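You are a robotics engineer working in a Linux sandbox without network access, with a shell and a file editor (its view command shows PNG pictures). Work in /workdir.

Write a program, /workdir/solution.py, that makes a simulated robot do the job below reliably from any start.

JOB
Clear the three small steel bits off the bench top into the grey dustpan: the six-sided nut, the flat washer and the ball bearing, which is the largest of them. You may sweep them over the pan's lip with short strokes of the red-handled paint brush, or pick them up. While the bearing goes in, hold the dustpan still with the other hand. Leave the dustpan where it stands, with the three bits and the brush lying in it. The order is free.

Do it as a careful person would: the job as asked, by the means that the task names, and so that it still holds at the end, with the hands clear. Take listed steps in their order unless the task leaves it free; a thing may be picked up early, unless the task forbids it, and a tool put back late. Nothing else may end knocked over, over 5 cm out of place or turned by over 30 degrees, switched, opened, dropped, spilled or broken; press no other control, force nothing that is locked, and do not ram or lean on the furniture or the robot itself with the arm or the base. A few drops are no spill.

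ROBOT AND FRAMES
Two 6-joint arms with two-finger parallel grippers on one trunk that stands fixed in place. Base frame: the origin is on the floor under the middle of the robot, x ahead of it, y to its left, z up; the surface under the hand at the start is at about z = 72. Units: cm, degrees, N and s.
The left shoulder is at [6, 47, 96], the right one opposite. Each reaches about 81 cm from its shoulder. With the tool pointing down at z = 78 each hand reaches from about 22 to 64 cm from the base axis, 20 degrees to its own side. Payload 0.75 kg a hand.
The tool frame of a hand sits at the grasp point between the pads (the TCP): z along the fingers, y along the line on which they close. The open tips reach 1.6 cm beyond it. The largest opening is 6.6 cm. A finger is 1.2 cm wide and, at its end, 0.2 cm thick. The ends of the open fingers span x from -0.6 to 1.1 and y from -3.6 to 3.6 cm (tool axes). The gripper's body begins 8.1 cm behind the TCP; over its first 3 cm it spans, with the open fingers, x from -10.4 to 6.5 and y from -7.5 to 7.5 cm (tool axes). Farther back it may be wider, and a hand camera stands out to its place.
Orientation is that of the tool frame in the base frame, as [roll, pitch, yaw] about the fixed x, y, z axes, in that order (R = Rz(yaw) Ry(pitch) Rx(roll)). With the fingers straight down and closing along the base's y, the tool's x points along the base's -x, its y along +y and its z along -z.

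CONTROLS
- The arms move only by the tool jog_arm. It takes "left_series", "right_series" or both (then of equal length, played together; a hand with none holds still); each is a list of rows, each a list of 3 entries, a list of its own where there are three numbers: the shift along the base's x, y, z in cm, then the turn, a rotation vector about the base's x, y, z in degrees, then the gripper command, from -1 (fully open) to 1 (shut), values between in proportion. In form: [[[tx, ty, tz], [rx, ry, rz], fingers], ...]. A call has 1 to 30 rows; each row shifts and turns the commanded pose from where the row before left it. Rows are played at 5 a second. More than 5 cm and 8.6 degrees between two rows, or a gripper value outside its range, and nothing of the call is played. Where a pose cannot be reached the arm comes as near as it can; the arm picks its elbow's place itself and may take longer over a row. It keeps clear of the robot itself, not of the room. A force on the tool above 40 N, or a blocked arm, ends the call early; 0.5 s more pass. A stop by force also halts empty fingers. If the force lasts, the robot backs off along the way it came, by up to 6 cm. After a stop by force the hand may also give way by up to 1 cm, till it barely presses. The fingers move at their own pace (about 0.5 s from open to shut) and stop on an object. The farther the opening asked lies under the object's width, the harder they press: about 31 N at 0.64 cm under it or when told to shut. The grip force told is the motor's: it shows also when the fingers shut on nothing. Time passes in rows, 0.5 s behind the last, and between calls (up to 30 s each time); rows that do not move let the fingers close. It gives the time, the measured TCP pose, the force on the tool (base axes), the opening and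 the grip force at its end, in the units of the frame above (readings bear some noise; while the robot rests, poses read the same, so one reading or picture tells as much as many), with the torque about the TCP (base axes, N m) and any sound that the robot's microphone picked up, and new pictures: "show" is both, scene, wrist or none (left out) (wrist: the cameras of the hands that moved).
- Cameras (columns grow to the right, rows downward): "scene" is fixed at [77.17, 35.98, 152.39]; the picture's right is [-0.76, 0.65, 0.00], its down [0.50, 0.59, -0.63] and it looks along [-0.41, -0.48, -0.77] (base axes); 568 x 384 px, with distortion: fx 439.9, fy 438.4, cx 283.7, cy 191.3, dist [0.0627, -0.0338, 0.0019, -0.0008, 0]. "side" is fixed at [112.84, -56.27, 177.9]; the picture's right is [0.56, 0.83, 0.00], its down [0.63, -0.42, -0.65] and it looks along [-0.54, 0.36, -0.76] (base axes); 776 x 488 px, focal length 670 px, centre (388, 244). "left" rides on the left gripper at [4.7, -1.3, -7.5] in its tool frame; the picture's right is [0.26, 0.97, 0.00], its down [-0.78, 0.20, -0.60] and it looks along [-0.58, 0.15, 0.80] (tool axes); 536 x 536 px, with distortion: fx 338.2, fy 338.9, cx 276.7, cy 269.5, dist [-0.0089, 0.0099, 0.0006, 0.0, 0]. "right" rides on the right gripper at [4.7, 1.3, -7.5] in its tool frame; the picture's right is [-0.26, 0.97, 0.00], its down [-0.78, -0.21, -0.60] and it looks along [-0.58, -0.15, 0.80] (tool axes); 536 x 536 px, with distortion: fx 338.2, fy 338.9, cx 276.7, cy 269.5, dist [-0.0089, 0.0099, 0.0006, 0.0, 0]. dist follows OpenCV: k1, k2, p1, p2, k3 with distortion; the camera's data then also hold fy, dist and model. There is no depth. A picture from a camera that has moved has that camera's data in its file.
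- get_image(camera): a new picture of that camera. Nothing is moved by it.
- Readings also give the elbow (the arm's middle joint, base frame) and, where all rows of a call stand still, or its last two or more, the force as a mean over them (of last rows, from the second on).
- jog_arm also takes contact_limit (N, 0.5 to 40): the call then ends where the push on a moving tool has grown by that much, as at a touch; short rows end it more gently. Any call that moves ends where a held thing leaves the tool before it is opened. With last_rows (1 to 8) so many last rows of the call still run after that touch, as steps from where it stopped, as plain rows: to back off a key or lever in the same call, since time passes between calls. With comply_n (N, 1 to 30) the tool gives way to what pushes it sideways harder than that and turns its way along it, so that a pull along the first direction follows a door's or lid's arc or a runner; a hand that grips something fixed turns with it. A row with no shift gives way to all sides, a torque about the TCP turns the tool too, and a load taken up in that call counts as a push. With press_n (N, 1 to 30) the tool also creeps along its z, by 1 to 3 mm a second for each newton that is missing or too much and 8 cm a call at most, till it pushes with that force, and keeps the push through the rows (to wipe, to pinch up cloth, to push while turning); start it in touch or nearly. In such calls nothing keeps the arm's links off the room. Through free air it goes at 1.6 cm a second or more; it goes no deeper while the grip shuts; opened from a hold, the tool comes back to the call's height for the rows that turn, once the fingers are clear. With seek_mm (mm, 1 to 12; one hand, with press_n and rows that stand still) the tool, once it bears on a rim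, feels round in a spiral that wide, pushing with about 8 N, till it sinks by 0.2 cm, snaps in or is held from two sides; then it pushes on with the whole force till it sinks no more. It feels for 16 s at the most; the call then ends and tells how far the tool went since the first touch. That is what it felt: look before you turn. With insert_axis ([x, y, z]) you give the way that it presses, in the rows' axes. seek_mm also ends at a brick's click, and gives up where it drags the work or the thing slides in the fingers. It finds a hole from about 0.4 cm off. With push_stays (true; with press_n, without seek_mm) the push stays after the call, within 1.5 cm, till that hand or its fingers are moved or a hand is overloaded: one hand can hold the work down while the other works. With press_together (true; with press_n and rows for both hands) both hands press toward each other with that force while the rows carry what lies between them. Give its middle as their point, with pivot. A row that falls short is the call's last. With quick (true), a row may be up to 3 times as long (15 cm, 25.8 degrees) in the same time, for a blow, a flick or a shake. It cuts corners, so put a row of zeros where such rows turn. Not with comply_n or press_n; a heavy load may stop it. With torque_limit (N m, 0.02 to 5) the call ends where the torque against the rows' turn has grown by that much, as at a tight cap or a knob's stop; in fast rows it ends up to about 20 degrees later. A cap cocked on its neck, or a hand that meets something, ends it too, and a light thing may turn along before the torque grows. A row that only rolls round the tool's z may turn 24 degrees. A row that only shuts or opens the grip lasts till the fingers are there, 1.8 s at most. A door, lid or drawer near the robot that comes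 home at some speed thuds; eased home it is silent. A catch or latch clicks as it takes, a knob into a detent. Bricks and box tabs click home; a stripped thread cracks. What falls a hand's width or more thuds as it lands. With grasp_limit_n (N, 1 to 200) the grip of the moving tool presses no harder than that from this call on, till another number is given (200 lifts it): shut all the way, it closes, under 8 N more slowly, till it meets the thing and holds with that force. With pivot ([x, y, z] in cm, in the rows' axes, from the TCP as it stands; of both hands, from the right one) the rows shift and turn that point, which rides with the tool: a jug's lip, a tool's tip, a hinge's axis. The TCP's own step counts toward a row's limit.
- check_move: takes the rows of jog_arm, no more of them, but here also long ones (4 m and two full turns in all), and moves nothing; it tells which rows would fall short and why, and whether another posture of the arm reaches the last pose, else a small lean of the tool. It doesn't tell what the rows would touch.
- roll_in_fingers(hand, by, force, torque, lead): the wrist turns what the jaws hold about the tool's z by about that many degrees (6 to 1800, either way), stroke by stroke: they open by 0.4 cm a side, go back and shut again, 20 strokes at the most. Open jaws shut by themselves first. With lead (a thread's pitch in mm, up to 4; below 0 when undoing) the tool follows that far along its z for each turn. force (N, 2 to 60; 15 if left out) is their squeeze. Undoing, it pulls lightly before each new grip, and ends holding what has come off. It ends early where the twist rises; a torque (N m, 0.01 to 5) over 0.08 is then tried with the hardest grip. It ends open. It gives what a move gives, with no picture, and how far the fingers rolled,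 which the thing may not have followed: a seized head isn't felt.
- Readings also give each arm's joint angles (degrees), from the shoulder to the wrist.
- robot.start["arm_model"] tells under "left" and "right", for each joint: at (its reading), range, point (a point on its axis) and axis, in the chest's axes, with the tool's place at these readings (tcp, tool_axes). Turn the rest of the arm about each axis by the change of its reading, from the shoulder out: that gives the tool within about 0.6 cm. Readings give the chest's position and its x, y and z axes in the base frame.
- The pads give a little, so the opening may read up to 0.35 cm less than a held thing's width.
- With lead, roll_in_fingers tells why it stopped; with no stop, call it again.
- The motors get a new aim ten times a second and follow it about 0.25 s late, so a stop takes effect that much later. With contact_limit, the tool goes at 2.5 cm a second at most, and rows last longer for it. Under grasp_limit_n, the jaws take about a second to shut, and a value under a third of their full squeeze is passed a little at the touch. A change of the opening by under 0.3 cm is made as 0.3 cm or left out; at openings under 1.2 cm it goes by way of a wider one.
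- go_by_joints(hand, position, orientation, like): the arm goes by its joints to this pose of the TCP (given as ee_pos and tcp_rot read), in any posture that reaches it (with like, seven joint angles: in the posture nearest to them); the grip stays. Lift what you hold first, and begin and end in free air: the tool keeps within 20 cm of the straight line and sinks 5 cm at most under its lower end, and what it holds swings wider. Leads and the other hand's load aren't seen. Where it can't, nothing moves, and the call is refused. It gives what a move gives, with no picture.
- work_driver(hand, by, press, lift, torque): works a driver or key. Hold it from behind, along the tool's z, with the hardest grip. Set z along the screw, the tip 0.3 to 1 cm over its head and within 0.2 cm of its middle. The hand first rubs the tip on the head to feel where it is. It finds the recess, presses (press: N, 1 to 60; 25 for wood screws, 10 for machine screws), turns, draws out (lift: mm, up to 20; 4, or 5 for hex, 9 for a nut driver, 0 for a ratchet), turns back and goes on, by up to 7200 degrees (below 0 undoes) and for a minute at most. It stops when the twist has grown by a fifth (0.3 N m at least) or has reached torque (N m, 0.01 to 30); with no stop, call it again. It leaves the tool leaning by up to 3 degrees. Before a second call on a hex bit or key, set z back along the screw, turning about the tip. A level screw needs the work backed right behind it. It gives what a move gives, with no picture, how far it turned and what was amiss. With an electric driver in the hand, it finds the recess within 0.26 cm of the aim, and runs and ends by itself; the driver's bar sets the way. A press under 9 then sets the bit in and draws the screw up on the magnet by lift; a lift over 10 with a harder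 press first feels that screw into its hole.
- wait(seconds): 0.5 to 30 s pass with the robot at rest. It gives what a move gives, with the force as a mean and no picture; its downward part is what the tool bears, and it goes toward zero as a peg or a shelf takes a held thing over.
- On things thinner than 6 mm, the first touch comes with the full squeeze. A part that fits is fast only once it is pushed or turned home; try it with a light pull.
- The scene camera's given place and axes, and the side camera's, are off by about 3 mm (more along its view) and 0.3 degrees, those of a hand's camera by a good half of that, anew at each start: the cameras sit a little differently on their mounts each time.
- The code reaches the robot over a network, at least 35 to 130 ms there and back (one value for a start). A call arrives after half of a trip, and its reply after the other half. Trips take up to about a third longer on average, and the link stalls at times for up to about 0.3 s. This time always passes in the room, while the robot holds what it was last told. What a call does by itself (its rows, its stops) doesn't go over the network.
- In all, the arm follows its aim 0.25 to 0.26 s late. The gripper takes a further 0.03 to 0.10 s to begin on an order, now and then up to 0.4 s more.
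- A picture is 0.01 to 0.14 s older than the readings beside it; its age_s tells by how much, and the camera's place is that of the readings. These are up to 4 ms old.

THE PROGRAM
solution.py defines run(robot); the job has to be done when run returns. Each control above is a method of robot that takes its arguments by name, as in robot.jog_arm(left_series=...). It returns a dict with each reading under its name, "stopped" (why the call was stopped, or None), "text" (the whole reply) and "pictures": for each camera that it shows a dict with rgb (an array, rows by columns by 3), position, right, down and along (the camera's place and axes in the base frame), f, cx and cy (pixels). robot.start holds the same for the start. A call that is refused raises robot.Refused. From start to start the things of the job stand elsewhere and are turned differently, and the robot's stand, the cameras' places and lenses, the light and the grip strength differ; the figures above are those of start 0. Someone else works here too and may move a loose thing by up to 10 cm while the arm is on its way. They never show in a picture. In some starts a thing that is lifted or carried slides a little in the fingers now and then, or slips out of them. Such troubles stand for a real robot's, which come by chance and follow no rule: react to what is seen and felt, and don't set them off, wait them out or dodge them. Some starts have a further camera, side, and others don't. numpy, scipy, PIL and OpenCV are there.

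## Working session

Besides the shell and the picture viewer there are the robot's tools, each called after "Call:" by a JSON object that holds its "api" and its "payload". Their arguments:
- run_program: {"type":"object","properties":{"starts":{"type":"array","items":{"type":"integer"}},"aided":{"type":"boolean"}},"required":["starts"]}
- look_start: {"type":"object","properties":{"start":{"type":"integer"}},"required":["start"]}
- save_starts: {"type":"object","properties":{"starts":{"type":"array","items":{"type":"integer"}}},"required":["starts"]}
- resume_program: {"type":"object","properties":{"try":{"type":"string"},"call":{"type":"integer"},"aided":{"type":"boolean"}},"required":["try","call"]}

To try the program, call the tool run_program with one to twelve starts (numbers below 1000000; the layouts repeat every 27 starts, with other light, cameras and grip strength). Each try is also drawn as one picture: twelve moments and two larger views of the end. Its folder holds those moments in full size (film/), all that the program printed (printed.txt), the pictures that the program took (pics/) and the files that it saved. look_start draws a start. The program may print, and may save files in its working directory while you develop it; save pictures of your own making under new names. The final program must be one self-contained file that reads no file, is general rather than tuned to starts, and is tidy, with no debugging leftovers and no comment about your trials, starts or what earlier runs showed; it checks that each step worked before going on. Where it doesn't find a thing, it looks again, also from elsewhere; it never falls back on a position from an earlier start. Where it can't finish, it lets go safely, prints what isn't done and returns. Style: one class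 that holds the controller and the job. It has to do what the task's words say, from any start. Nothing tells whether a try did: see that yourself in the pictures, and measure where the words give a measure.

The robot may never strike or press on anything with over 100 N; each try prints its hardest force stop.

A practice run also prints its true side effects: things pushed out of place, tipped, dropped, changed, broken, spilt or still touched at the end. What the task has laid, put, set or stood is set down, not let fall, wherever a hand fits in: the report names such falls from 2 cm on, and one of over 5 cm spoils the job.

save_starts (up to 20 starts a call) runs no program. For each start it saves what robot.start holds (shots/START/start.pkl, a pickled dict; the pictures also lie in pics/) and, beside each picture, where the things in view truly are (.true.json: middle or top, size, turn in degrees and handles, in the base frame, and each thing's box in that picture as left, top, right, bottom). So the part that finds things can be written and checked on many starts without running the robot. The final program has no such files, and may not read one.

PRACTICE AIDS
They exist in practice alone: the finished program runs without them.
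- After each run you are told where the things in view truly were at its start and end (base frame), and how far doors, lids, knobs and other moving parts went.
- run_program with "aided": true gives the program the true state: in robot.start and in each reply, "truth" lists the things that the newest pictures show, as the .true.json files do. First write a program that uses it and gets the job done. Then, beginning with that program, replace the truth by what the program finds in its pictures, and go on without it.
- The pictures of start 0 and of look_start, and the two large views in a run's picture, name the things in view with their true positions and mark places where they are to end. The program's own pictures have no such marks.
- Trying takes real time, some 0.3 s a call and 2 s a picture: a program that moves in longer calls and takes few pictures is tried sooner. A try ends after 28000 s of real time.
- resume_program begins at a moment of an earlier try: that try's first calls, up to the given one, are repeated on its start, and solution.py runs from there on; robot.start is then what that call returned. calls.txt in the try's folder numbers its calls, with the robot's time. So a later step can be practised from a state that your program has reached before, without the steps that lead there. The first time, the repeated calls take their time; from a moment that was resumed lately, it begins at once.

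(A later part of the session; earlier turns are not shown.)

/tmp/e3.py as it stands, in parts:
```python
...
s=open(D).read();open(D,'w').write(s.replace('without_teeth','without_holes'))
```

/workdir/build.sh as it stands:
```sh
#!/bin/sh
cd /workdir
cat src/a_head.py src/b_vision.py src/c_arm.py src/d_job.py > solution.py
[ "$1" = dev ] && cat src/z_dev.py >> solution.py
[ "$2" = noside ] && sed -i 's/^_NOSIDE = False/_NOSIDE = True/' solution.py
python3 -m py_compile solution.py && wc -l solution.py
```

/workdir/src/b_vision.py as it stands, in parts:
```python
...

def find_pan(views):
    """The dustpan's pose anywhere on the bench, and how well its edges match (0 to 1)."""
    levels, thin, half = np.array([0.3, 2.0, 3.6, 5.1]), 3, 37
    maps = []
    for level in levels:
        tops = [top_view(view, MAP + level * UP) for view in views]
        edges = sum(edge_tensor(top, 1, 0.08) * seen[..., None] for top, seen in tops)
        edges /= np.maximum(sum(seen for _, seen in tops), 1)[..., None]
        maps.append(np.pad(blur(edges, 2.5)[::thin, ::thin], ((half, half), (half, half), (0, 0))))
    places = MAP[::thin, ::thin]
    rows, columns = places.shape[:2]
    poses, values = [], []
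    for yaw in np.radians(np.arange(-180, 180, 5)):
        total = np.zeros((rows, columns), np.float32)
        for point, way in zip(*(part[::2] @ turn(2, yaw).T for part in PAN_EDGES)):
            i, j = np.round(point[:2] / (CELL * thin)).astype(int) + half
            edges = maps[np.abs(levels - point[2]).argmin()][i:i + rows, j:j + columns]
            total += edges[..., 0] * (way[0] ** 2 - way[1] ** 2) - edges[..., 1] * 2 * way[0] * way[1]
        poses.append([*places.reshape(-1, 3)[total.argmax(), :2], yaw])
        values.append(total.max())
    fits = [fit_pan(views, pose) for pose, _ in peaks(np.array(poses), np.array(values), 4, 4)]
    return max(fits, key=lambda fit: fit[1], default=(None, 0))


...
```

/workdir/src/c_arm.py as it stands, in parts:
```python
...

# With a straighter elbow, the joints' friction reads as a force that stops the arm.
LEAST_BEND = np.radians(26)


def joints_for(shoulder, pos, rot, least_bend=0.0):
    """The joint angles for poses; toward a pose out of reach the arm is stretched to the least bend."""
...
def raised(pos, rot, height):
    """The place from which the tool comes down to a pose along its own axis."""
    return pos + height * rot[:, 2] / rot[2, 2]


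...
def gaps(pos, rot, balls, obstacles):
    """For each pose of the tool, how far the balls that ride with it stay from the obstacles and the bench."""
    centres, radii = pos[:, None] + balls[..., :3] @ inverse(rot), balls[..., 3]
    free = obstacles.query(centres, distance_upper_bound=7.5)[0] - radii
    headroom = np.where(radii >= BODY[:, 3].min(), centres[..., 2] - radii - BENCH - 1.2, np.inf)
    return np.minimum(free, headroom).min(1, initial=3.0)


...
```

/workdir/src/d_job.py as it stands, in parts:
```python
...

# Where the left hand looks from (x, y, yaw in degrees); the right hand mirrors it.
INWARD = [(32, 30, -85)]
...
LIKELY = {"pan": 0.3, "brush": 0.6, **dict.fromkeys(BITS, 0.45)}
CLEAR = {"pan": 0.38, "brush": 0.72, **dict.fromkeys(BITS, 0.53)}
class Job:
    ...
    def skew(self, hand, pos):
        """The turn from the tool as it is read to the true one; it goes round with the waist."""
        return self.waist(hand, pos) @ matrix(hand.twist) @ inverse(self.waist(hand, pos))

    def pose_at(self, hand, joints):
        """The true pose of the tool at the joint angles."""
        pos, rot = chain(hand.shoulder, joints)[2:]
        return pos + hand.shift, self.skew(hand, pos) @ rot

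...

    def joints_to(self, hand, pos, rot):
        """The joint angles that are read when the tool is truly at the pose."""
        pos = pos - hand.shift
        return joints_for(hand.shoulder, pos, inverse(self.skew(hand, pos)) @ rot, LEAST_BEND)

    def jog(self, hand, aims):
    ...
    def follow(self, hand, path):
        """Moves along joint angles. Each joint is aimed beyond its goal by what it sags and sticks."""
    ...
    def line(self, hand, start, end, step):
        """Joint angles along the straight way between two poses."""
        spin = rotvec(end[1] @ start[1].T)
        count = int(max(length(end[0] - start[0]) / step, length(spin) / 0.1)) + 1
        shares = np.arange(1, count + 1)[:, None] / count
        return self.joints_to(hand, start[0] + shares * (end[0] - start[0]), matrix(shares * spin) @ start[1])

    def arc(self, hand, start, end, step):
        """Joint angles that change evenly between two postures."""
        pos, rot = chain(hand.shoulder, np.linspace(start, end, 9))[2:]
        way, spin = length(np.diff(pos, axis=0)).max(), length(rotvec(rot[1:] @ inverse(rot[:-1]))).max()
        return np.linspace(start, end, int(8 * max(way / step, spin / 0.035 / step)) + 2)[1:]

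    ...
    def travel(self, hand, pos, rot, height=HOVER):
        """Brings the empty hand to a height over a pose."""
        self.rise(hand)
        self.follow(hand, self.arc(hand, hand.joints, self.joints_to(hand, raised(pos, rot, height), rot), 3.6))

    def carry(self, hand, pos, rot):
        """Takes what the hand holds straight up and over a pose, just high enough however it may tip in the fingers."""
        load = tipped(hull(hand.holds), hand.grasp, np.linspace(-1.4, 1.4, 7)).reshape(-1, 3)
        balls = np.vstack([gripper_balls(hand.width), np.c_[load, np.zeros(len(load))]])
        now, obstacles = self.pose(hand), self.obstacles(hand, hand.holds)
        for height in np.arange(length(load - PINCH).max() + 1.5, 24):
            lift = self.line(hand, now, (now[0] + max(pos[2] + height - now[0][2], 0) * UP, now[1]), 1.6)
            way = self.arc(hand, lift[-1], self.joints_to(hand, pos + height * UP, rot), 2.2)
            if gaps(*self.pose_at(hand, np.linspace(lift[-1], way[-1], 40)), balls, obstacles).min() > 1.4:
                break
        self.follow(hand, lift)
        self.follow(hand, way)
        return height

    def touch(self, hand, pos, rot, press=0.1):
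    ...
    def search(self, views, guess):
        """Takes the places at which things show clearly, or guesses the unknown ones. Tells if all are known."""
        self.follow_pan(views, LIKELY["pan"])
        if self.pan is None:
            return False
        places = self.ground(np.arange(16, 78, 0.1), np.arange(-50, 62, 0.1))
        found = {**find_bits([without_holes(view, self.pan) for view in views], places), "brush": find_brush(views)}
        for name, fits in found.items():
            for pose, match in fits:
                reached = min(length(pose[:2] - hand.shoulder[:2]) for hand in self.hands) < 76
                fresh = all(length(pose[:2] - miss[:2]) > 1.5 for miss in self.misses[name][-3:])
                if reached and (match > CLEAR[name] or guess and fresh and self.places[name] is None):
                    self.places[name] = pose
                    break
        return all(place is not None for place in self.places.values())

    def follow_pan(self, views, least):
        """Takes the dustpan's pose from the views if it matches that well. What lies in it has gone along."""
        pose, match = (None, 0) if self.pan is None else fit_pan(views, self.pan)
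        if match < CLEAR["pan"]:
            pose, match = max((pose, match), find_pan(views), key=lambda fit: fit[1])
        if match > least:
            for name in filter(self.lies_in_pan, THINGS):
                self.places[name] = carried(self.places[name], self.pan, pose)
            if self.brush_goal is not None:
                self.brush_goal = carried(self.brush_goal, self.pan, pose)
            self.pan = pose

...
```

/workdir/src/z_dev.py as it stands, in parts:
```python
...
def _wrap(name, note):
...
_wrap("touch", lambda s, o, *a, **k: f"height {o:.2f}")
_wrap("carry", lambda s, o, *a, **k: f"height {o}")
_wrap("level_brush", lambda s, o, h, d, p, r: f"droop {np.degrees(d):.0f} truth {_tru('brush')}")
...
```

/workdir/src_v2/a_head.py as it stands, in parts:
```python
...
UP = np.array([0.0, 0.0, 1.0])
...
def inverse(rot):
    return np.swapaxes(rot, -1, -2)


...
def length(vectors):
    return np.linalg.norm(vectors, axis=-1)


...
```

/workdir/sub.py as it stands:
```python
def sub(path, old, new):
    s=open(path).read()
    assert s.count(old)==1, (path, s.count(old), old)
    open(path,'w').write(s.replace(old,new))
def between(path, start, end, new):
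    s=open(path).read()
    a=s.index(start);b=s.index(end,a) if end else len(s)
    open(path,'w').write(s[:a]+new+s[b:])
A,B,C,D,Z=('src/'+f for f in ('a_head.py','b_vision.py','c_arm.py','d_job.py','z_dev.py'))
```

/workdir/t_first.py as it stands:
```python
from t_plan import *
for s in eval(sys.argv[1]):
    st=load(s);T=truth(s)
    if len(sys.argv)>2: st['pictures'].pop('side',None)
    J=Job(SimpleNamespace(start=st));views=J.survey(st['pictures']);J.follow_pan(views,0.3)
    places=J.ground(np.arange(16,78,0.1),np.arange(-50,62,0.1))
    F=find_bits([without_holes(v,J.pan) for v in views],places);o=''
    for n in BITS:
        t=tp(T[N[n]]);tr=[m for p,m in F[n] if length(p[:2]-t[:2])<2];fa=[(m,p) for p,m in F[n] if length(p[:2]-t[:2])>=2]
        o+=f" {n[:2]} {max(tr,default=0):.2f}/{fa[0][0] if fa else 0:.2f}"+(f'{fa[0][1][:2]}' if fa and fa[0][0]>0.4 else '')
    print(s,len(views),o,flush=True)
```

```bash
cd /workdir && cat > /tmp/e5.py <<'EOF'
from sub import *
sub(B,'''def find_pan(views):
    """The dustpan's pose anywhere on the bench, and how well its edges match (0 to 1)."""''','''def find_pan(views, near, radius):
    """The dustpan's pose anywhere within a radius of a place, and how well its edges match (0 to 1)."""''')
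sub(B,'''        total = np.zeros((rows, columns), np.float32)
''','''        total = np.where(length(places[..., :2] - near[:2]) < radius, 0, -np.inf)
''')
sub(D,'''        if match < CLEAR["pan"]:
            pose, match = max((pose, match), find_pan(views), key=lambda fit: fit[1])
''','''        if match < CLEAR["pan"]:
            found = find_pan(views, *(BOTH_REACH if self.pan is None else (self.pan, 20)))
            pose, match = found if found[1] > match + 0.12 else (pose, match)
''')
sub(D,'''# Where the left hand looks from''','''# The middle and the radius of the part of the bench at which both hands can work.
BOTH_REACH = ((40, 0), 36)

# Where the left hand looks from''')
sub(D,'''        for name, fits in found.items():
            for pose, match in fits:
''','''        for name, fits in found.items():
            known = self.places[name]
            if known is not None and any(length((pose - known)[:2]) < 3 and match > LIKELY[name] for pose, match in fits):
                continue
            for pose, match in fits:
''')
sub(D,"guess and fresh and self.places[name] is None):","guess and fresh and known is None):")
sub(D,'''    def joints_to(self, hand, pos, rot):
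        """The joint angles that are read when the tool is truly at the pose."""
        pos = pos - hand.shift
        return joints_for(hand.shoulder, pos, inverse(self.skew(hand, pos)) @ rot, LEAST_BEND)
''','''    def joints_to(self, hand, pos, rot, least_bend=LEAST_BEND):
        """The joint angles that are read when the tool is truly at the pose."""
        pos = pos - hand.shift
        return joints_for(hand.shoulder, pos, inverse(self.skew(hand, pos)) @ rot, least_bend)

    def joints_over(self, hand, pos, rot, top):
        """The joint angles for a place over a pose, drawn in so that an arm that is nearly straight gets no straighter."""
        return self.joints_to(hand, top, rot, min(self.joints_to(hand, pos, rot)[2], EASY_BEND))
''')
sub(C,'''# With a straighter elbow, the joints' friction reads as a force that stops the arm.
LEAST_BEND = np.radians(26)
''','''# The straighter the elbow, the larger the force that the joints' friction reads as, till it stops the arm.
EASY_BEND, LEAST_BEND = np.radians([45, 26])
''')
sub(D,'''        self.follow(hand, self.arc(hand, hand.joints, self.joints_to(hand, raised(pos, rot, height), rot), 3.6))
''','''        self.follow(hand, self.arc(hand, hand.joints, self.joints_over(hand, pos, rot, raised(pos, rot, height)), 3.6))
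''')
sub(D,'''            lift = self.line(hand, now, (now[0] + max(pos[2] + height - now[0][2], 0) * UP, now[1]), 1.6)
            way = self.arc(hand, lift[-1], self.joints_to(hand, pos + height * UP, rot), 2.2)
            if gaps(*self.pose_at(hand, np.linspace(lift[-1], way[-1], 40)), balls, obstacles).min() > 1.4:
                break
        self.follow(hand, lift)
        self.follow(hand, way)
        return height
''','''            start = self.joints_over(hand, *now, now[0] + max(pos[2] + height - now[0][2], 0) * UP)
            end = self.joints_over(hand, pos, rot, pos + height * UP)
            if gaps(*self.pose_at(hand, np.linspace(start, end, 40)), balls, obstacles).min() > 1.4:
                break
        self.follow(hand, self.line(hand, now, self.pose_at(hand, start), 1.6))
        self.follow(hand, self.arc(hand, start, end, 2.2))
''')
sub(Z,'_wrap("carry", lambda s, o, *a, **k: f"height {o}")','_wrap("carry", lambda s, o, h, p, r: f"height {s.pose(h)[0][2] - p[2]:.1f}")')
EOF
PYTHONPATH=. python3 /tmp/e5.py; ./build.sh dev noside; python3 chk.py 016; (python3 t_first.py "range(0,4)" noside > o1.txt 2>&1; cat o1.txt)
```

```text
1436 solution.py
016_start189 L0 pan0.1 hold['1/0.26']  be(9,-5) wa(1,6) nu(10,-9) br(5,1) droop 0 tours 1 touches 11 maxh 0.38
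016_start190 L1 pan0.6 hold['-12/2.16']  be(1,7) wa(1,1) nu(6,11) br(5,-1) droop 0 tours 1 touches 8 maxh 0.37
016_start191 L2 pan0.3 hold['-15/2.16']  be(3,8) wa(1,1) nu(3,4) br(5,-1) droop 0 tours 1 touches 10 maxh 0.57
016_start192 L3 pan0.1 hold['-15/2.15']  be(1,4) wa(4,8) nu(1,-2) br(6,-1) droop 4 tours 2 touches 8 maxh 0.59
016_start193 L4 pan0.2 hold['-15/2.18']  be(3,9) wa(-0,6) nu(8,-5) br(5,-1) droop 0 tours 1 touches 8 maxh 0.59
016_start194 L5 pan0.2 hold['-14/2.18']  be(8,7) wa(9,3) nu(1,-6) br(6,-2) droop 4 tours 1 touches 10 maxh 0.67
016_start195 L6 pan0.2 hold['-15/2.17']  be(5,8) wa(3,3) nu(1,6) br(7,-0) droop 0 tours 1 touches 8 maxh 0.27
016_start197 L8 pan0.4 hold['-4/0.24']  be(1,4) wa(2,-4) nu(2,8) br(-16,-22) droop 8 tours 1 touches 17 maxh 0.39
016_start200 L11 pan1.1 hold['9/0.3']  be(8,-6) wa(10,-2) nu(4,-9) br(5,0) droop 0 tours 1 touches 9 maxh 0.34
016_start201 L12 pan0.2 hold['1/0.25']  be(9,-7) wa(10,-3) nu(10,2) br(5,0) droop 0 tours 2 touches 8 maxh 0.33
016_start212 L23 pan0.1 hold['-14/2.17']  be(8,7) wa(-0,-0) nu(2,-5) br(6,1) droop 4 tours 1 touches 8 maxh 0.55
016_start215 L26 pan0.4 hold['1/0.25']  be(3,5) wa(0,2) nu(7,8) br(7,-1) droop 8 tours 1 touches 9 maxh 0.43
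0 3  be 0.65/0.00 wa 0.80/0.00 nu 0.73/0.33
1 3  be 0.76/0.00 wa 0.67/0.31 nu 0.67/0.39
2 3  be 0.67/0.00 wa 0.71/0.30 nu 0.69/0.26
3 3  be 0.74/0.00 wa 0.70/0.30 nu 0.76/0.32
```

```bash
cd /workdir && sed 's/ \+/ /g; s/twist.*//; s/sag \[[^]]*\]//' runs/016_start197/log.txt | grep -v "fit_" | awk '/pick washer/{f=1} f{print} /set_down/{if(f) exit}' | grep -v "bits \|follow" | cut -c1-130 | head -75
```

```text
 > pick washer [call 138 t=204.5]
 look #25 l z76.8 - shift [-1.25 0.8 -0.76] 
 spot washer near [52.42 40.62 0. ] -> [52.64 40.78 0. ] truth ([52.8, 39.6, 72.1], 34.0, 0)
 aim_at miss [-1.88 -0.26 2.03]
 > touch [call 141 t=209.2]
 jog [52.6 41.71 73.93] push 5.7 w4.56
 jog [52.51 41.71 73.77] push 6.6 w4.56
 jog [52.44 41.7 73.59] push 8.4 w4.56
 jog [52.39 41.71 73.36] push 7.6 w4.56
 jog [52.47 41.71 73.36] push 11.4 w4.52
 jog [52.53 41.72 73.33] push 13.8 w4.64
 jog [52.54 41.71 73.34] push 9.7 w4.6
 touch height 0.03
 look #26 l z74.1 - shift [-1.25 0.8 -0.79] 
 spot washer near [52.64 40.78 0. ] -> [52.68 40.88 0. ] truth ([52.8, 39.6, 72.1], 34.0, 0)
 aim_at miss [-0.08 -0.14 -0.05]
 fingers l 0.0 -> 0.0 at [52.65 41.8 73.32] F[-10.9, -1.2, 8.5] 20.5
 ! pick the fingers missed the washer
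 ! put_away the fingers missed the washer
 fingers l 2.4 -> 2.4 at [52.82 41.72 73.55] F[-6.4, -0.1, 8.7] 0.0
> put_away washer [call 155 t=223.2]
 > sight washer [call 155 t=223.2]
 plan washer left cost 49.9 direct True tilt -40 w2.4 yaw 50 goal [10.5 7.2]
 look #27 l z86.1 reg shift [-0.03 0.11 0.58] 
 spot washer near [52.68 40.88 0. ] -> [52.58 40.78 0. ] truth ([53.0, 39.7, 72.1], 51.0, 0)
 > pick washer [call 158 t=228.9]
 look #28 l z75.9 - shift [-0.03 0.11 0.58] 
 spot washer near [52.58 40.78 0. ] -> [52.68 41.18 0. ] truth ([53.0, 39.7, 72.1], 51.0, 0)
 aim_at miss [ 1.43 -0.01 2.37]
 > touch [call 161 t=233.6]
 jog [52.45 40.95 74.42] push 7.0 w4.6
 jog [52.45 40.95 74.29] push 7.6 w4.6
 jog [52.5 40.98 74.11] push 8.2 w4.6
 jog [52.53 40.98 74.11] push 11.4 w4.64
 jog [52.6 40.98 74.09] push 13.3 w4.64
 jog [52.61 40.97 74.09] push 10.7 w4.68
 touch height 0.33
 look #29 l z73.5 - shift [-0.03 0.11 0.25] 
 spot washer near [52.68 41.18 0. ] -> [52.48 40.8 0. ] truth ([53.0, 39.7, 72.1], 51.0, 0)
 aim_at miss [ 0.44 -0.01 -0.37]
 > touch [call 171 t=241.9]
 jog [52.2 40.57 74.53] push 7.3 w4.6
 jog [52.24 40.51 74.22] push 8.1 w4.6
 jog [52.28 40.51 74.1 ] push 7.6 w4.6
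 jog [52.22 40.54 73.82] push 8.2 w4.6
 jog [52.26 40.53 73.8 ] push 10.3 w4.64
 jog [52.26 40.51 73.75] push 14.0 w4.68
 jog [52.27 40.51 73.75] push 10.1 w4.68
 touch height -0.01
 look #30 l z73.5 - shift [-0.03 0.11 0.26] 
 spot washer near [52.48 40.8 0. ] -> [52.52 40.84 0. ] truth ([53.0, 39.7, 72.1], 51.0, 0)
 aim_at miss [-0.04 0.02 0.03]
 fingers l 0.0 -> 0.0 at [52.39 40.44 73.77] F[-2.1, 0.1, 6.6] 19.5
 ! pick the fingers missed the washer
 ! put_away the fingers missed the washer
 fingers l 2.4 -> 2.36 at [52.44 40.27 73.79] F[-6.8, 2.9, 6.2] 0.1
> put_away washer [call 185 t=255.6]
 > sight washer [call 185 t=255.6]
 plan washer left cost 41.1 direct True tilt 40 w2.4 yaw 220 goal [10.5 7.2]
 look #31 l z84.8 reg shift [-0.03 -0.56 0.5 ] 
 spot washer near [52.52 40.84 0. ] -> [54.34 41.94 0. ] truth ([54.8, 40.9, 72.1], 24.0, 0)
 > pick washer [call 187 t=262.6]
 look #32 l z75.5 - shift [-0.03 -0.56 0.5 ] 
 spot washer near [54.34 41.94 0. ] -> [54.56 41.98 0. ] truth ([54.8, 40.9, 72.1], 24.0, 0)
 aim_at miss [-1.45 0.25 2.26]
 > touch [call 190 t=267.4]
 jog [53.97 41.38 73.94] push 7.9 w4.6
 jog [54.03 41.39 73.8 ] push 9.3 w4.6
 jog [54. 41.43 73.69] push 9.4 w4.6
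 jog [54.04 41.43 73.69] push 12.9 w4.64
 jog [54.06 41.42 73.68] push 8.9 w4.64
 touch height 0.39
 look #33 l z73.2 - shift [-0.03 -0.56 0.11] 
 spot washer near [54.56 41.98 0. ] -> [54.54 41.96 0. ] truth ([54.8, 40.9, 72.1], 24.0, 0)
 aim_at miss [-0.15 -0.1 -0.14]
```

```bash
cd /workdir && python3 - <<'EOF'
import glob,re,collections
S=collections.defaultdict(lambda:[0,0])
for r in sorted(glob.glob('runs/0*/log.txt')):
    t=None
    for l in open(r):
        m=re.search(r'plan (\w+) \w+ cost \S+ direct \w+ tilt (-?\d+)',l)
        if m:t=(m.group(1),int(m.group(2)))
        m=re.search(r'grip (washer|nut|bearing|brush) ',l)
        if m:S[t][0]+=1
        if re.search(r'! pick the fingers missed',l):S[t][1]+=1
for n in ('washer','nut','bearing','brush'):
    print(n,' '.join(f"{k[1]}:{v[0]}"+(f"(miss{v[1]})" if v[1] else '') for k,v in sorted(S.items()) if k[0]==n))
EOF
```

```text
washer -40:0(miss1) -15:1 -5:5 0:17 5:3 10:11 15:9(miss1) 20:3 25:4 35:2 40:1(miss1)
nut -5:1 0:5 5:7 10:9 15:8 20:11 25:6 30:3
bearing -15:2 -10:2 -5:6 0:19 5:8 10:9 15:2 20:4 25:1 30:1 35:1
brush -25:2 -20:2 -10:1 -5:3 0:21 5:5 10:7 15:2 20:2 25:12(miss1) 30:7 35:3 40:5
```

Call:
{"api": "run_program", "payload": {"starts": [197,212,194,226,229,232,234,238,239,243], "aided": true}}

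```text
start 197: the program ran to its end; ended at 309 s after 225 calls; force stops 0; side effects: none; picture: runs/017_start197/film.png
truly, at the start (base frame, cm): nut middle [44.8, 27.8, 72.4], turned 1.0 degrees; dustpan middle [51.1, 11.5, 75.2], turned -5.0 degrees; washer middle [52.8, 39.6, 72.1], turned 34.0 degrees; spare bearing middle [42.5, 34.6, 72.5], turned -19.0 degrees; paint brush middle [43.7, -11.6, 72.8], turned 176.0 degrees; tape drawer middle [46.0, 15.6, 58.6], slid to 0.0 (shut 0.0, open 32.0)
truly, at the end (base frame, cm): nut middle [54.6, 10.1, 72.8], turned 147.0 degrees; dustpan middle [51.3, 11.7, 75.2], turned -5.0 degrees; washer middle [53.7, 22.1, 72.5], turned 15.0 degrees; spare bearing middle [53.0, 15.1, 72.9], turned -10.0 degrees; paint brush middle [60.4, 10.2, 73.3], turned -79.0 degrees; burnt copper hank middle [58.6, -36.5, 72.9], turned -160.0 degrees; burnt copper hank middle [57.5, -30.8, 72.9], turned -55.0 degrees; copper scrap tray middle [60.5, -35.1, 73.7], turned -88.0 degrees; burnt copper hank middle [62.6, -40.1, 72.9], turned -32.0 degrees; burnt copper hank middle [62.9, -32.9, 72.9], turned -102.0 degrees
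truly, parts that move: tape drawer slides from 0 (shut) to 320 (open) mm: 0 at the start, 0 to 0 on the way, 0 at the end; parts drawer slides from 0 (shut) to 320 (open) mm: 0 at the start, 0 to 0 on the way, 0 at the end; tool drawer slides from 0 (shut) to 320 (open) mm: 0 at the start, 0 to 0 on the way, 0 at the end; pliers handle turns from 0 (shut) to 32 (open) degrees: -0 at the start, -0 to -0 on the way, -0 at the end; kitchen scale tare button slides from 0 (shut) to 2 (open) mm: -0 at the start, -0 to -0 on the way, -0 at the end
Setback: the right hand's move ended early (stopped in row 8 (right hand): the held thing left the tool; the commanded pose is now the measured one).
Setback: the left hand's move ended early (stopped in row 20 (left hand): the held thing left the tool; the commanded pose is now the measured one).
The bits and the brush lie in the dustpan.
calls 225 pictures 46 t 308.2

start 212: the program ran to its end; ended at 276 s after 194 calls; force stops 0; side effects: none; picture: runs/017_start212/film.png
truly, at the start (base frame, cm): nut middle [32.1, 24.9, 72.4], turned 131.0 degrees; dustpan middle [42.1, 3.9, 75.2], turned 92.0 degrees; washer middle [44.7, 25.0, 72.1], turned -139.0 degrees; spare bearing middle [36.2, 44.9, 72.5], turned 99.0 degrees; paint brush middle [60.2, -19.3, 72.8], turned 89.0 degrees; taped screwdriver middle [70.6, 48.2, 72.9], turned 21.0 degrees; pliers handle middle [75.6, 42.9, 73.0], turned to -0.0 degrees (shut 0.0, open 32.0); pliers middle [77.5, 41.4, 73.0], turned 38.0 degrees
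truly, at the end (base frame, cm): nut middle [41.1, 14.3, 72.8], turned 133.0 degrees; dustpan middle [42.2, 3.8, 75.2], turned 93.0 degrees; washer middle [45.1, 6.8, 72.5], turned -24.0 degrees; spare bearing middle [34.9, 11.8, 73.0], turned 72.0 degrees; paint brush middle [41.4, 9.0, 73.2], turned 33.0 degrees; burnt copper hank middle [52.5, -36.2, 72.9], turned -55.0 degrees; burnt copper hank middle [53.6, -41.9, 72.9], turned -160.0 degrees; copper scrap tray middle [55.5, -40.5, 73.7], turned -88.0 degrees; burnt copper hank middle [57.9, -38.3, 72.9], turned -102.0 degrees; burnt copper hank middle [57.6, -45.5, 72.9], turned -32.0 degrees; taped screwdriver middle [70.6, 48.2, 72.9], turned 21.0 degrees
truly, parts that move: pliers handle turns from 0 (shut) to 32 (open) degrees: -0 at the start, -0 to -0 on the way, -0 at the end; kitchen scale tare button slides from 0 (shut) to 2 (open) mm: -0 at the start, -0 to -0 on the way, -0 at the end
Setback: the right hand's move ended early (stopped in row 9 (right hand): the held thing left the tool; the commanded pose is now the measured one).
Setback: the brush isn't under the hand any more.
Setback: the left hand's move ended early (stopped in row 26 (left hand): the held thing left the tool; the commanded pose is now the measured one).
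The bits and the brush lie in the dustpan.
calls 194 pictures 44 t 275.6

start 194: the program ran to its end; ended at 243 s after 184 calls; force stops 0; side effects: none; picture: runs/017_start194/film.png
truly, at the start (base frame, cm): nut middle [46.6, 19.2, 72.4], turned 156.0 degrees; dustpan middle [36.1, -3.3, 75.2], turned 79.0 degrees; washer middle [52.6, 19.7, 72.1], turned 125.0 degrees; spare bearing middle [26.4, 28.0, 72.5], turned 91.0 degrees; paint brush middle [61.1, -14.3, 72.8], turned -100.0 degrees
truly, at the end (base frame, cm): nut middle [27.8, 0.9, 72.8], turned -120.0 degrees; dustpan middle [36.1, -3.1, 75.2], turned 80.0 degrees; washer middle [36.5, 7.5, 72.6], turned 95.0 degrees; spare bearing middle [30.4, 6.4, 73.0], turned 111.0 degrees; paint brush middle [40.2, 3.3, 73.3], turned -154.0 degrees; burnt copper hank middle [48.8, -39.7, 72.9], turned -55.0 degrees; burnt copper hank middle [49.9, -45.4, 72.9], turned -160.0 degrees; copper scrap tray middle [51.8, -44.0, 73.7], turned -88.0 degrees; burnt copper hank middle [54.2, -41.8, 72.9], turned -102.0 degrees; burnt copper hank middle [53.9, -49.0, 72.9], turned -32.0 degrees; kitchen scale tare button middle [66.7, -50.0, 73.9], slid to -0.0 (shut 0.0, open 0.2)
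truly, parts that move: parts drawer slides from 0 (shut) to 320 (open) mm: 0 at the start, 0 to 0 on the way, 0 at the end; kitchen scale tare button slides from 0 (shut) to 2 (open) mm: -0 at the start, -0 to -0 on the way, -0 at the end; tape drawer slides from 0 (shut) to 320 (open) mm: 0 at the start, 0 to 0 on the way, 0 at the end
The bits and the brush lie in the dustpan.
calls 184 pictures 39 t 242.5

start 226: the program ran to its end; ended at 287 s after 210 calls; force stops 0; side effects: none; picture: runs/017_start226/film.png
truly, at the start (base frame, cm): nut middle [38.6, 36.2, 72.4], turned -102.0 degrees; dustpan middle [51.2, 6.9, 75.2], turned 7.0 degrees; washer middle [35.1, 26.3, 72.1], turned 76.0 degrees; spare bearing middle [29.6, 31.0, 72.5], turned -20.0 degrees; paint brush middle [55.3, -19.1, 72.8], turned -179.0 degrees; burnt copper hank middle [52.5, -34.1, 72.9], turned -55.0 degrees
truly, at the end (base frame, cm): nut middle [53.7, 16.3, 72.8], turned 14.0 degrees; dustpan middle [51.1, 7.2, 75.2], turned 6.0 degrees; washer middle [54.2, 7.5, 72.5], turned -79.0 degrees; spare bearing middle [51.7, 11.9, 72.9], turned 78.0 degrees; paint brush middle [59.0, 7.8, 73.2], turned -83.0 degrees; burnt copper hank middle [52.5, -34.1, 72.9], turned -55.0 degrees; burnt copper hank middle [53.6, -39.8, 72.9], turned -160.0 degrees; copper scrap tray middle [55.5, -38.4, 73.7], turned -88.0 degrees; burnt copper hank middle [57.6, -43.4, 72.9], turned -32.0 degrees; burnt copper hank middle [57.9, -36.2, 72.9], turned -102.0 degrees; taped screwdriver middle [70.6, 53.2, 72.9], turned 21.0 degrees
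truly, parts that move: kitchen scale tare button slides from 0 (shut) to 2 (open) mm: -0 at the start, -0 to -0 on the way, -0 at the end; pliers handle turns from 0 (shut) to 32 (open) degrees: -0 at the start, -0 to -0 on the way, -0 at the end
The bits and the brush lie in the dustpan.
calls 210 pictures 45 t 286.0

start 229: the program ran to its end; ended at 341 s after 245 calls; force stops 0; side effects: none; picture: runs/017_start229/film.png
truly, at the start (base frame, cm): nut middle [38.5, 38.8, 72.4], turned -81.0 degrees; dustpan middle [54.4, 7.6, 75.2], turned 18.0 degrees; washer middle [48.5, 31.1, 72.1], turned -137.0 degrees; spare bearing middle [38.4, 44.9, 72.5], turned -107.0 degrees; paint brush middle [64.2, -20.6, 72.8], turned 152.0 degrees; taped screwdriver middle [70.6, 53.2, 72.9], turned 21.0 degrees
truly, at the end (base frame, cm): nut middle [53.5, 17.3, 72.8], turned -123.0 degrees; dustpan middle [54.1, 7.6, 75.2], turned 18.0 degrees; washer middle [58.2, 9.5, 72.5], turned 135.0 degrees; spare bearing middle [54.8, 13.2, 72.9], turned 103.0 degrees; paint brush middle [63.1, 9.5, 73.2], turned -72.0 degrees; burnt copper hank middle [52.5, -34.1, 72.9], turned -55.0 degrees; burnt copper hank middle [53.6, -39.8, 72.9], turned -160.0 degrees; copper scrap tray middle [55.5, -38.4, 73.7], turned -88.0 degrees; burnt copper hank middle [57.9, -36.2, 72.9], turned -102.0 degrees; burnt copper hank middle [57.6, -43.4, 72.9], turned -32.0 degrees; taped screwdriver middle [70.6, 53.2, 72.9], turned 21.0 degrees; kitchen scale tare button middle [70.4, -44.4, 73.9], slid to -0.0 (shut 0.0, open 0.2)
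truly, parts that move: parts drawer slides from 0 (shut) to 320 (open) mm: 0 at the start, 0 to 0 on the way, 0 at the end; kitchen scale tare button slides from 0 (shut) to 2 (open) mm: -0 at the start, -0 to -0 on the way, -0 at the end; pliers handle turns from 0 (shut) to 32 (open) degrees: -0 at the start, -0 to -0 on the way, -0 at the end
Setback: the brush doesn't show where it was set down.
Setback: the fingers missed the washer.
The bits and the brush lie in the dustpan.
calls 245 pictures 47 t 340.0

start 232: the program ran to its end; ended at 365 s after 245 calls; force stops 0; side effects: none; picture: runs/017_start232/film.png
truly, at the start (base frame, cm): nut middle [37.1, 38.1, 72.4], turned -82.0 degrees; dustpan middle [59.9, 11.6, 75.2], turned 172.0 degrees; washer middle [49.1, 47.8, 72.1], turned 173.0 degrees; spare bearing middle [41.9, 40.9, 72.5], turned -16.0 degrees; paint brush middle [49.3, -12.4, 72.8], turned -16.0 degrees; burnt copper hank middle [57.5, -25.9, 72.9], turned -55.0 degrees
truly, at the end (base frame, cm): nut middle [50.2, 16.4, 72.8], turned -87.0 degrees; dustpan middle [59.9, 11.6, 75.2], turned 173.0 degrees; washer middle [52.4, 7.5, 72.5], turned 44.0 degrees; spare bearing middle [52.4, 20.7, 73.0], turned -111.0 degrees; paint brush middle [53.0, 13.6, 73.3], turned 44.0 degrees; burnt copper hank middle [58.6, -31.6, 72.9], turned -160.0 degrees; burnt copper hank middle [57.5, -25.9, 72.9], turned -55.0 degrees; copper scrap tray middle [60.5, -30.2, 73.7], turned -88.0 degrees; burnt copper hank middle [62.6, -35.2, 72.9], turned -32.0 degrees; burnt copper hank middle [62.9, -28.0, 72.9], turned -102.0 degrees
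truly, parts that move: parts drawer slides from 0 (shut) to 320 (open) mm: 0 at the start, 0 to 0 on the way, 0 at the end; tape drawer slides from 0 (shut) to 320 (open) mm: 0 at the start, 0 to 0 on the way, 0 at the end; tool drawer slides from 0 (shut) to 320 (open) mm: 0 at the start, 0 to 0 on the way, 0 at the end; pliers handle turns from 0 (shut) to 32 (open) degrees: -0 at the start, -0 to -0 on the way, -0 at the end; kitchen scale tare button slides from 0 (shut) to 2 (open) mm: -0 at the start, -0 to -0 on the way, -0 at the end
Setback: the left hand's move ended early (stopped in row 3 (left hand): the held thing left the tool; the commanded pose is now the measured one).
The bits and the brush lie in the dustpan.
calls 245 pictures 56 t 364.4

start 234: the program ran to its end; ended at 300 s after 232 calls; force stops 0; side effects: none; picture: runs/017_start234/film.png
truly, at the start (base frame, cm): nut middle [48.7, 25.1, 72.4], turned -25.0 degrees; dustpan middle [43.6, -2.0, 75.2], turned -87.0 degrees; washer middle [40.9, 23.9, 72.1], turned -23.0 degrees; spare bearing middle [23.5, 23.2, 72.5], turned 54.0 degrees; paint brush middle [48.7, -28.0, 72.8], turned -3.0 degrees; taped screwdriver middle [70.6, 53.2, 72.9], turned 21.0 degrees
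truly, at the end (base frame, cm): nut middle [37.9, -2.3, 72.7], turned 92.0 degrees; dustpan middle [43.7, -2.1, 75.2], turned -88.0 degrees; washer middle [42.1, -2.8, 72.5], turned 108.0 degrees; spare bearing middle [37.2, -5.6, 72.9], turned -172.0 degrees; paint brush middle [43.1, -9.1, 73.2], turned 34.0 degrees; burnt copper hank middle [52.5, -41.4, 72.9], turned -55.0 degrees; burnt copper hank middle [53.6, -47.1, 72.9], turned -160.0 degrees; copper scrap tray middle [55.5, -45.7, 73.7], turned -88.0 degrees; burnt copper hank middle [57.9, -43.5, 72.9], turned -102.0 degrees; burnt copper hank middle [57.6, -50.7, 72.9], turned -32.0 degrees; taped screwdriver middle [70.6, 53.2, 72.9], turned 21.0 degrees
truly, parts that move: tape drawer slides from 0 (shut) to 320 (open) mm: 0 at the start, 0 to 0 on the way, 0 at the end; pliers handle turns from 0 (shut) to 32 (open) degrees: -0 at the start, -0 to -0 on the way, -0 at the end
The bits and the brush lie in the dustpan.
calls 232 pictures 45 t 298.7

start 238: the program ran to its end; ended at 368 s after 266 calls; force stops 0; side effects: none; picture: runs/017_start238/film.png
truly, at the start (base frame, cm): nut middle [47.3, 25.4, 72.4], turned -142.0 degrees; dustpan middle [44.1, -1.7, 75.2], turned -81.0 degrees; washer middle [46.6, 29.2, 72.1], turned -45.0 degrees; spare bearing middle [37.5, 22.4, 72.5], turned -113.0 degrees; paint brush middle [52.0, -27.5, 72.8], turned 0.0 degrees
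truly, at the end (base frame, cm): nut middle [40.0, -2.3, 72.7], turned -54.0 degrees; dustpan middle [44.2, -1.8, 75.2], turned -81.0 degrees; washer middle [42.9, -2.9, 72.5], turned 115.0 degrees; spare bearing middle [37.8, -6.0, 72.9], turned -143.0 degrees; paint brush middle [44.2, -9.1, 73.2], turned 39.0 degrees; burnt copper hank middle [52.5, -46.2, 72.9], turned -55.0 degrees; burnt copper hank middle [53.6, -51.9, 72.9], turned -160.0 degrees; copper scrap tray middle [55.5, -50.5, 73.7], turned -88.0 degrees; burnt copper hank middle [57.9, -48.3, 72.9], turned -102.0 degrees; burnt copper hank middle [57.6, -55.5, 72.9], turned -32.0 degrees; taped screwdriver middle [70.6, 48.2, 72.9], turned 21.0 degrees
truly, parts that move: pliers handle turns from 0 (shut) to 32 (open) degrees: -0 at the start, -0 to -0 on the way, -0 at the end; kitchen scale tare button slides from 0 (shut) to 2 (open) mm: -0 at the start, -0 to -0 on the way, -0 at the end; tape drawer slides from 0 (shut) to 320 (open) mm: 0 at the start, 0 to 0 on the way, 0 at the end
The bits and the brush lie in the dustpan.
calls 266 pictures 56 t 367.4

start 239: the program ran to its end; ended at 249 s after 188 calls; force stops 0; side effects: none; picture: runs/017_start239/film.png
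truly, at the start (base frame, cm): nut middle [32.1, 24.9, 72.4], turned 131.0 degrees; dustpan middle [42.1, 3.9, 75.2], turned 92.0 degrees; washer middle [44.7, 25.0, 72.1], turned -139.0 degrees; spare bearing middle [36.2, 44.9, 72.5], turned 99.0 degrees; paint brush middle [60.2, -19.3, 72.8], turned 89.0 degrees; taped screwdriver middle [70.6, 48.2, 72.9], turned 21.0 degrees
truly, at the end (base frame, cm): nut middle [46.4, 6.0, 72.8], turned -87.0 degrees; dustpan middle [41.9, 3.8, 75.2], turned 92.0 degrees; washer middle [41.9, 4.7, 72.5], turned 167.0 degrees; spare bearing middle [34.2, 11.3, 73.0], turned 73.0 degrees; paint brush middle [40.3, 9.7, 73.2], turned 33.0 degrees; burnt copper hank middle [52.5, -36.2, 72.9], turned -55.0 degrees; burnt copper hank middle [53.6, -41.9, 72.9], turned -160.0 degrees; copper scrap tray middle [55.5, -40.5, 73.7], turned -88.0 degrees; burnt copper hank middle [57.9, -38.3, 72.9], turned -102.0 degrees; burnt copper hank middle [57.6, -45.5, 72.9], turned -32.0 degrees; taped screwdriver middle [70.6, 48.2, 72.9], turned 21.0 degrees; kitchen scale tare button middle [70.4, -46.5, 73.9], slid to -0.0 (shut 0.0, open 0.2)
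truly, parts that move: parts drawer slides from 0 (shut) to 320 (open) mm: 0 at the start, 0 to 0 on the way, 0 at the end; kitchen scale tare button slides from 0 (shut) to 2 (open) mm: -0 at the start, -0 to -0 on the way, -0 at the end; pliers handle turns from 0 (shut) to 32 (open) degrees: -0 at the start, -0 to -0 on the way, -0 at the end
Setback: the right hand's move ended early (stopped in row 6 (right hand): the held thing left the tool; the commanded pose is now the measured one).
The bits and the brush lie in the dustpan.
calls 188 pictures 42 t 247.9

start 243: the program ran to its end; ended at 320 s after 227 calls; force stops 0; side effects: none; picture: runs/017_start243/film.png
truly, at the start (base frame, cm): nut middle [53.6, 11.4, 72.4], turned 135.0 degrees; dustpan middle [51.1, -13.4, 75.2], turned -172.0 degrees; washer middle [61.5, 9.1, 72.1], turned -93.0 degrees; spare bearing middle [46.3, 13.4, 72.5], turned -131.0 degrees; paint brush middle [54.0, -34.3, 72.8], turned -171.0 degrees
truly, at the end (base frame, cm): nut middle [39.6, -5.5, 72.8], turned 52.0 degrees; dustpan middle [51.1, -13.5, 75.2], turned -172.0 degrees; washer middle [50.1, -19.6, 72.5], turned 72.0 degrees; spare bearing middle [41.4, -9.4, 73.0], turned -92.0 degrees; paint brush middle [46.4, -14.2, 73.2], turned -112.0 degrees; burnt copper hank middle [57.5, -53.3, 72.9], turned -55.0 degrees; burnt copper hank middle [58.6, -59.0, 72.9], turned -160.0 degrees; copper scrap tray middle [60.5, -57.6, 73.7], turned -88.0 degrees; burnt copper hank middle [62.9, -55.4, 72.9], turned -102.0 degrees
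truly, parts that move: parts drawer slides from 0 (shut) to 320 (open) mm: 0 at the start, 0 to 0 on the way, 0 at the end; tool drawer slides from 0 (shut) to 320 (open) mm: 0 at the start, 0 to 0 on the way, 0 at the end; pliers handle turns from 0 (shut) to 32 (open) degrees: -0 at the start, -0 to -0 on the way, -0 at the end; tape drawer slides from 0 (shut) to 320 (open) mm: 0 at the start, 0 to 0 on the way, 0 at the end
The bits and the brush lie in the dustpan.
calls 227 pictures 44 t 318.5
```

```bash
cd /workdir && ls && wc -l src/* && python3 chk.py 017
```

```text
__pycache__
avg.py
build.sh
cacheviews.py
chk.py
fin0.py
kin0.py
lg.sh
lib0.py
mont.py
o1.txt
o2.txt
pics
reg0.py
runs
shots
showv.py
sol_dev_v2.py
solution.py
src
src_v1
src_v2
start0
sub.py
summ.py
t2.py
t3.py
t_brush.py
t_droop.py
t_err.py
t_false.py
t_first.py
t_flat.py
t_flat2.py
t_hang.py
t_hold.py
t_margin.py
t_mem.py
t_place.py
t_plan.py
t_rand.py
t_reg.py
t_reg2.py
t_rel.py
t_ring.py
t_vis.py
t_x.py
tbl.py
v
views.pkl
vlib.py
  121 src/a_head.py
  371 src/b_vision.py
  147 src/c_arm.py
  688 src/d_job.py
  109 src/z_dev.py
 1436 total
017_start194 L5 pan0.2 hold['-14/2.18']  be(8,7) wa(11,1) nu(2,9) br(7,-3) droop 4 tours 1 touches 9 maxh 0.81
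017_start197 L8 pan0.4 hold['-4/0.24']  be(1,4) wa(1,11) nu(3,-1) br(9,-1) droop 8 tours 1 touches 10 maxh 0.64
017_start212 L23 pan0.1 hold['-14/2.17']  be(8,7) wa(3,-3) nu(11,1) br(5,1) droop 28 tours 1 touches 8 maxh 0.52
017_start226 L10 pan0.3 hold['-15/2.17']  be(1,5) wa(3,-0) nu(4,9) br(8,-0) droop 4 tours 1 touches 10 maxh 0.23
017_start229 L13 pan0.3 hold['-15/2.16']  be(2,5) wa(4,1) nu(2,9) br(9,-1) droop 8 tours 1 touches 11 maxh 0.93
017_start232 L16 pan0.1 hold[]  be(9,-8) wa(7,5) nu(10,-4) br(7,-1) droop 4 tours 2 touches 10 maxh 0.62
017_start234 L18 pan0.4 hold['-15/2.18']  be(3,-7) wa(1,-2) nu(-0,-6) br(7,-1) droop 4 tours 1 touches 11 maxh 0.66
017_start238 L22 pan0.2 hold['-15/2.18']  be(3,-7) wa(1,-1) nu(-0,-4) br(7,-1) droop 0 tours 2 touches 10 maxh 0.38
017_start239 L23 pan0.2 hold['-14/2.16']  be(8,7) wa(1,-0) nu(2,-5) br(6,1) droop 0 tours 1 touches 9 maxh 0.58
017_start243 L0 pan0.1 hold['1/0.26']  be(9,-5) wa(2,6) nu(10,-10) br(5,0) droop 0 tours 1 touches 10 maxh 0.33
```

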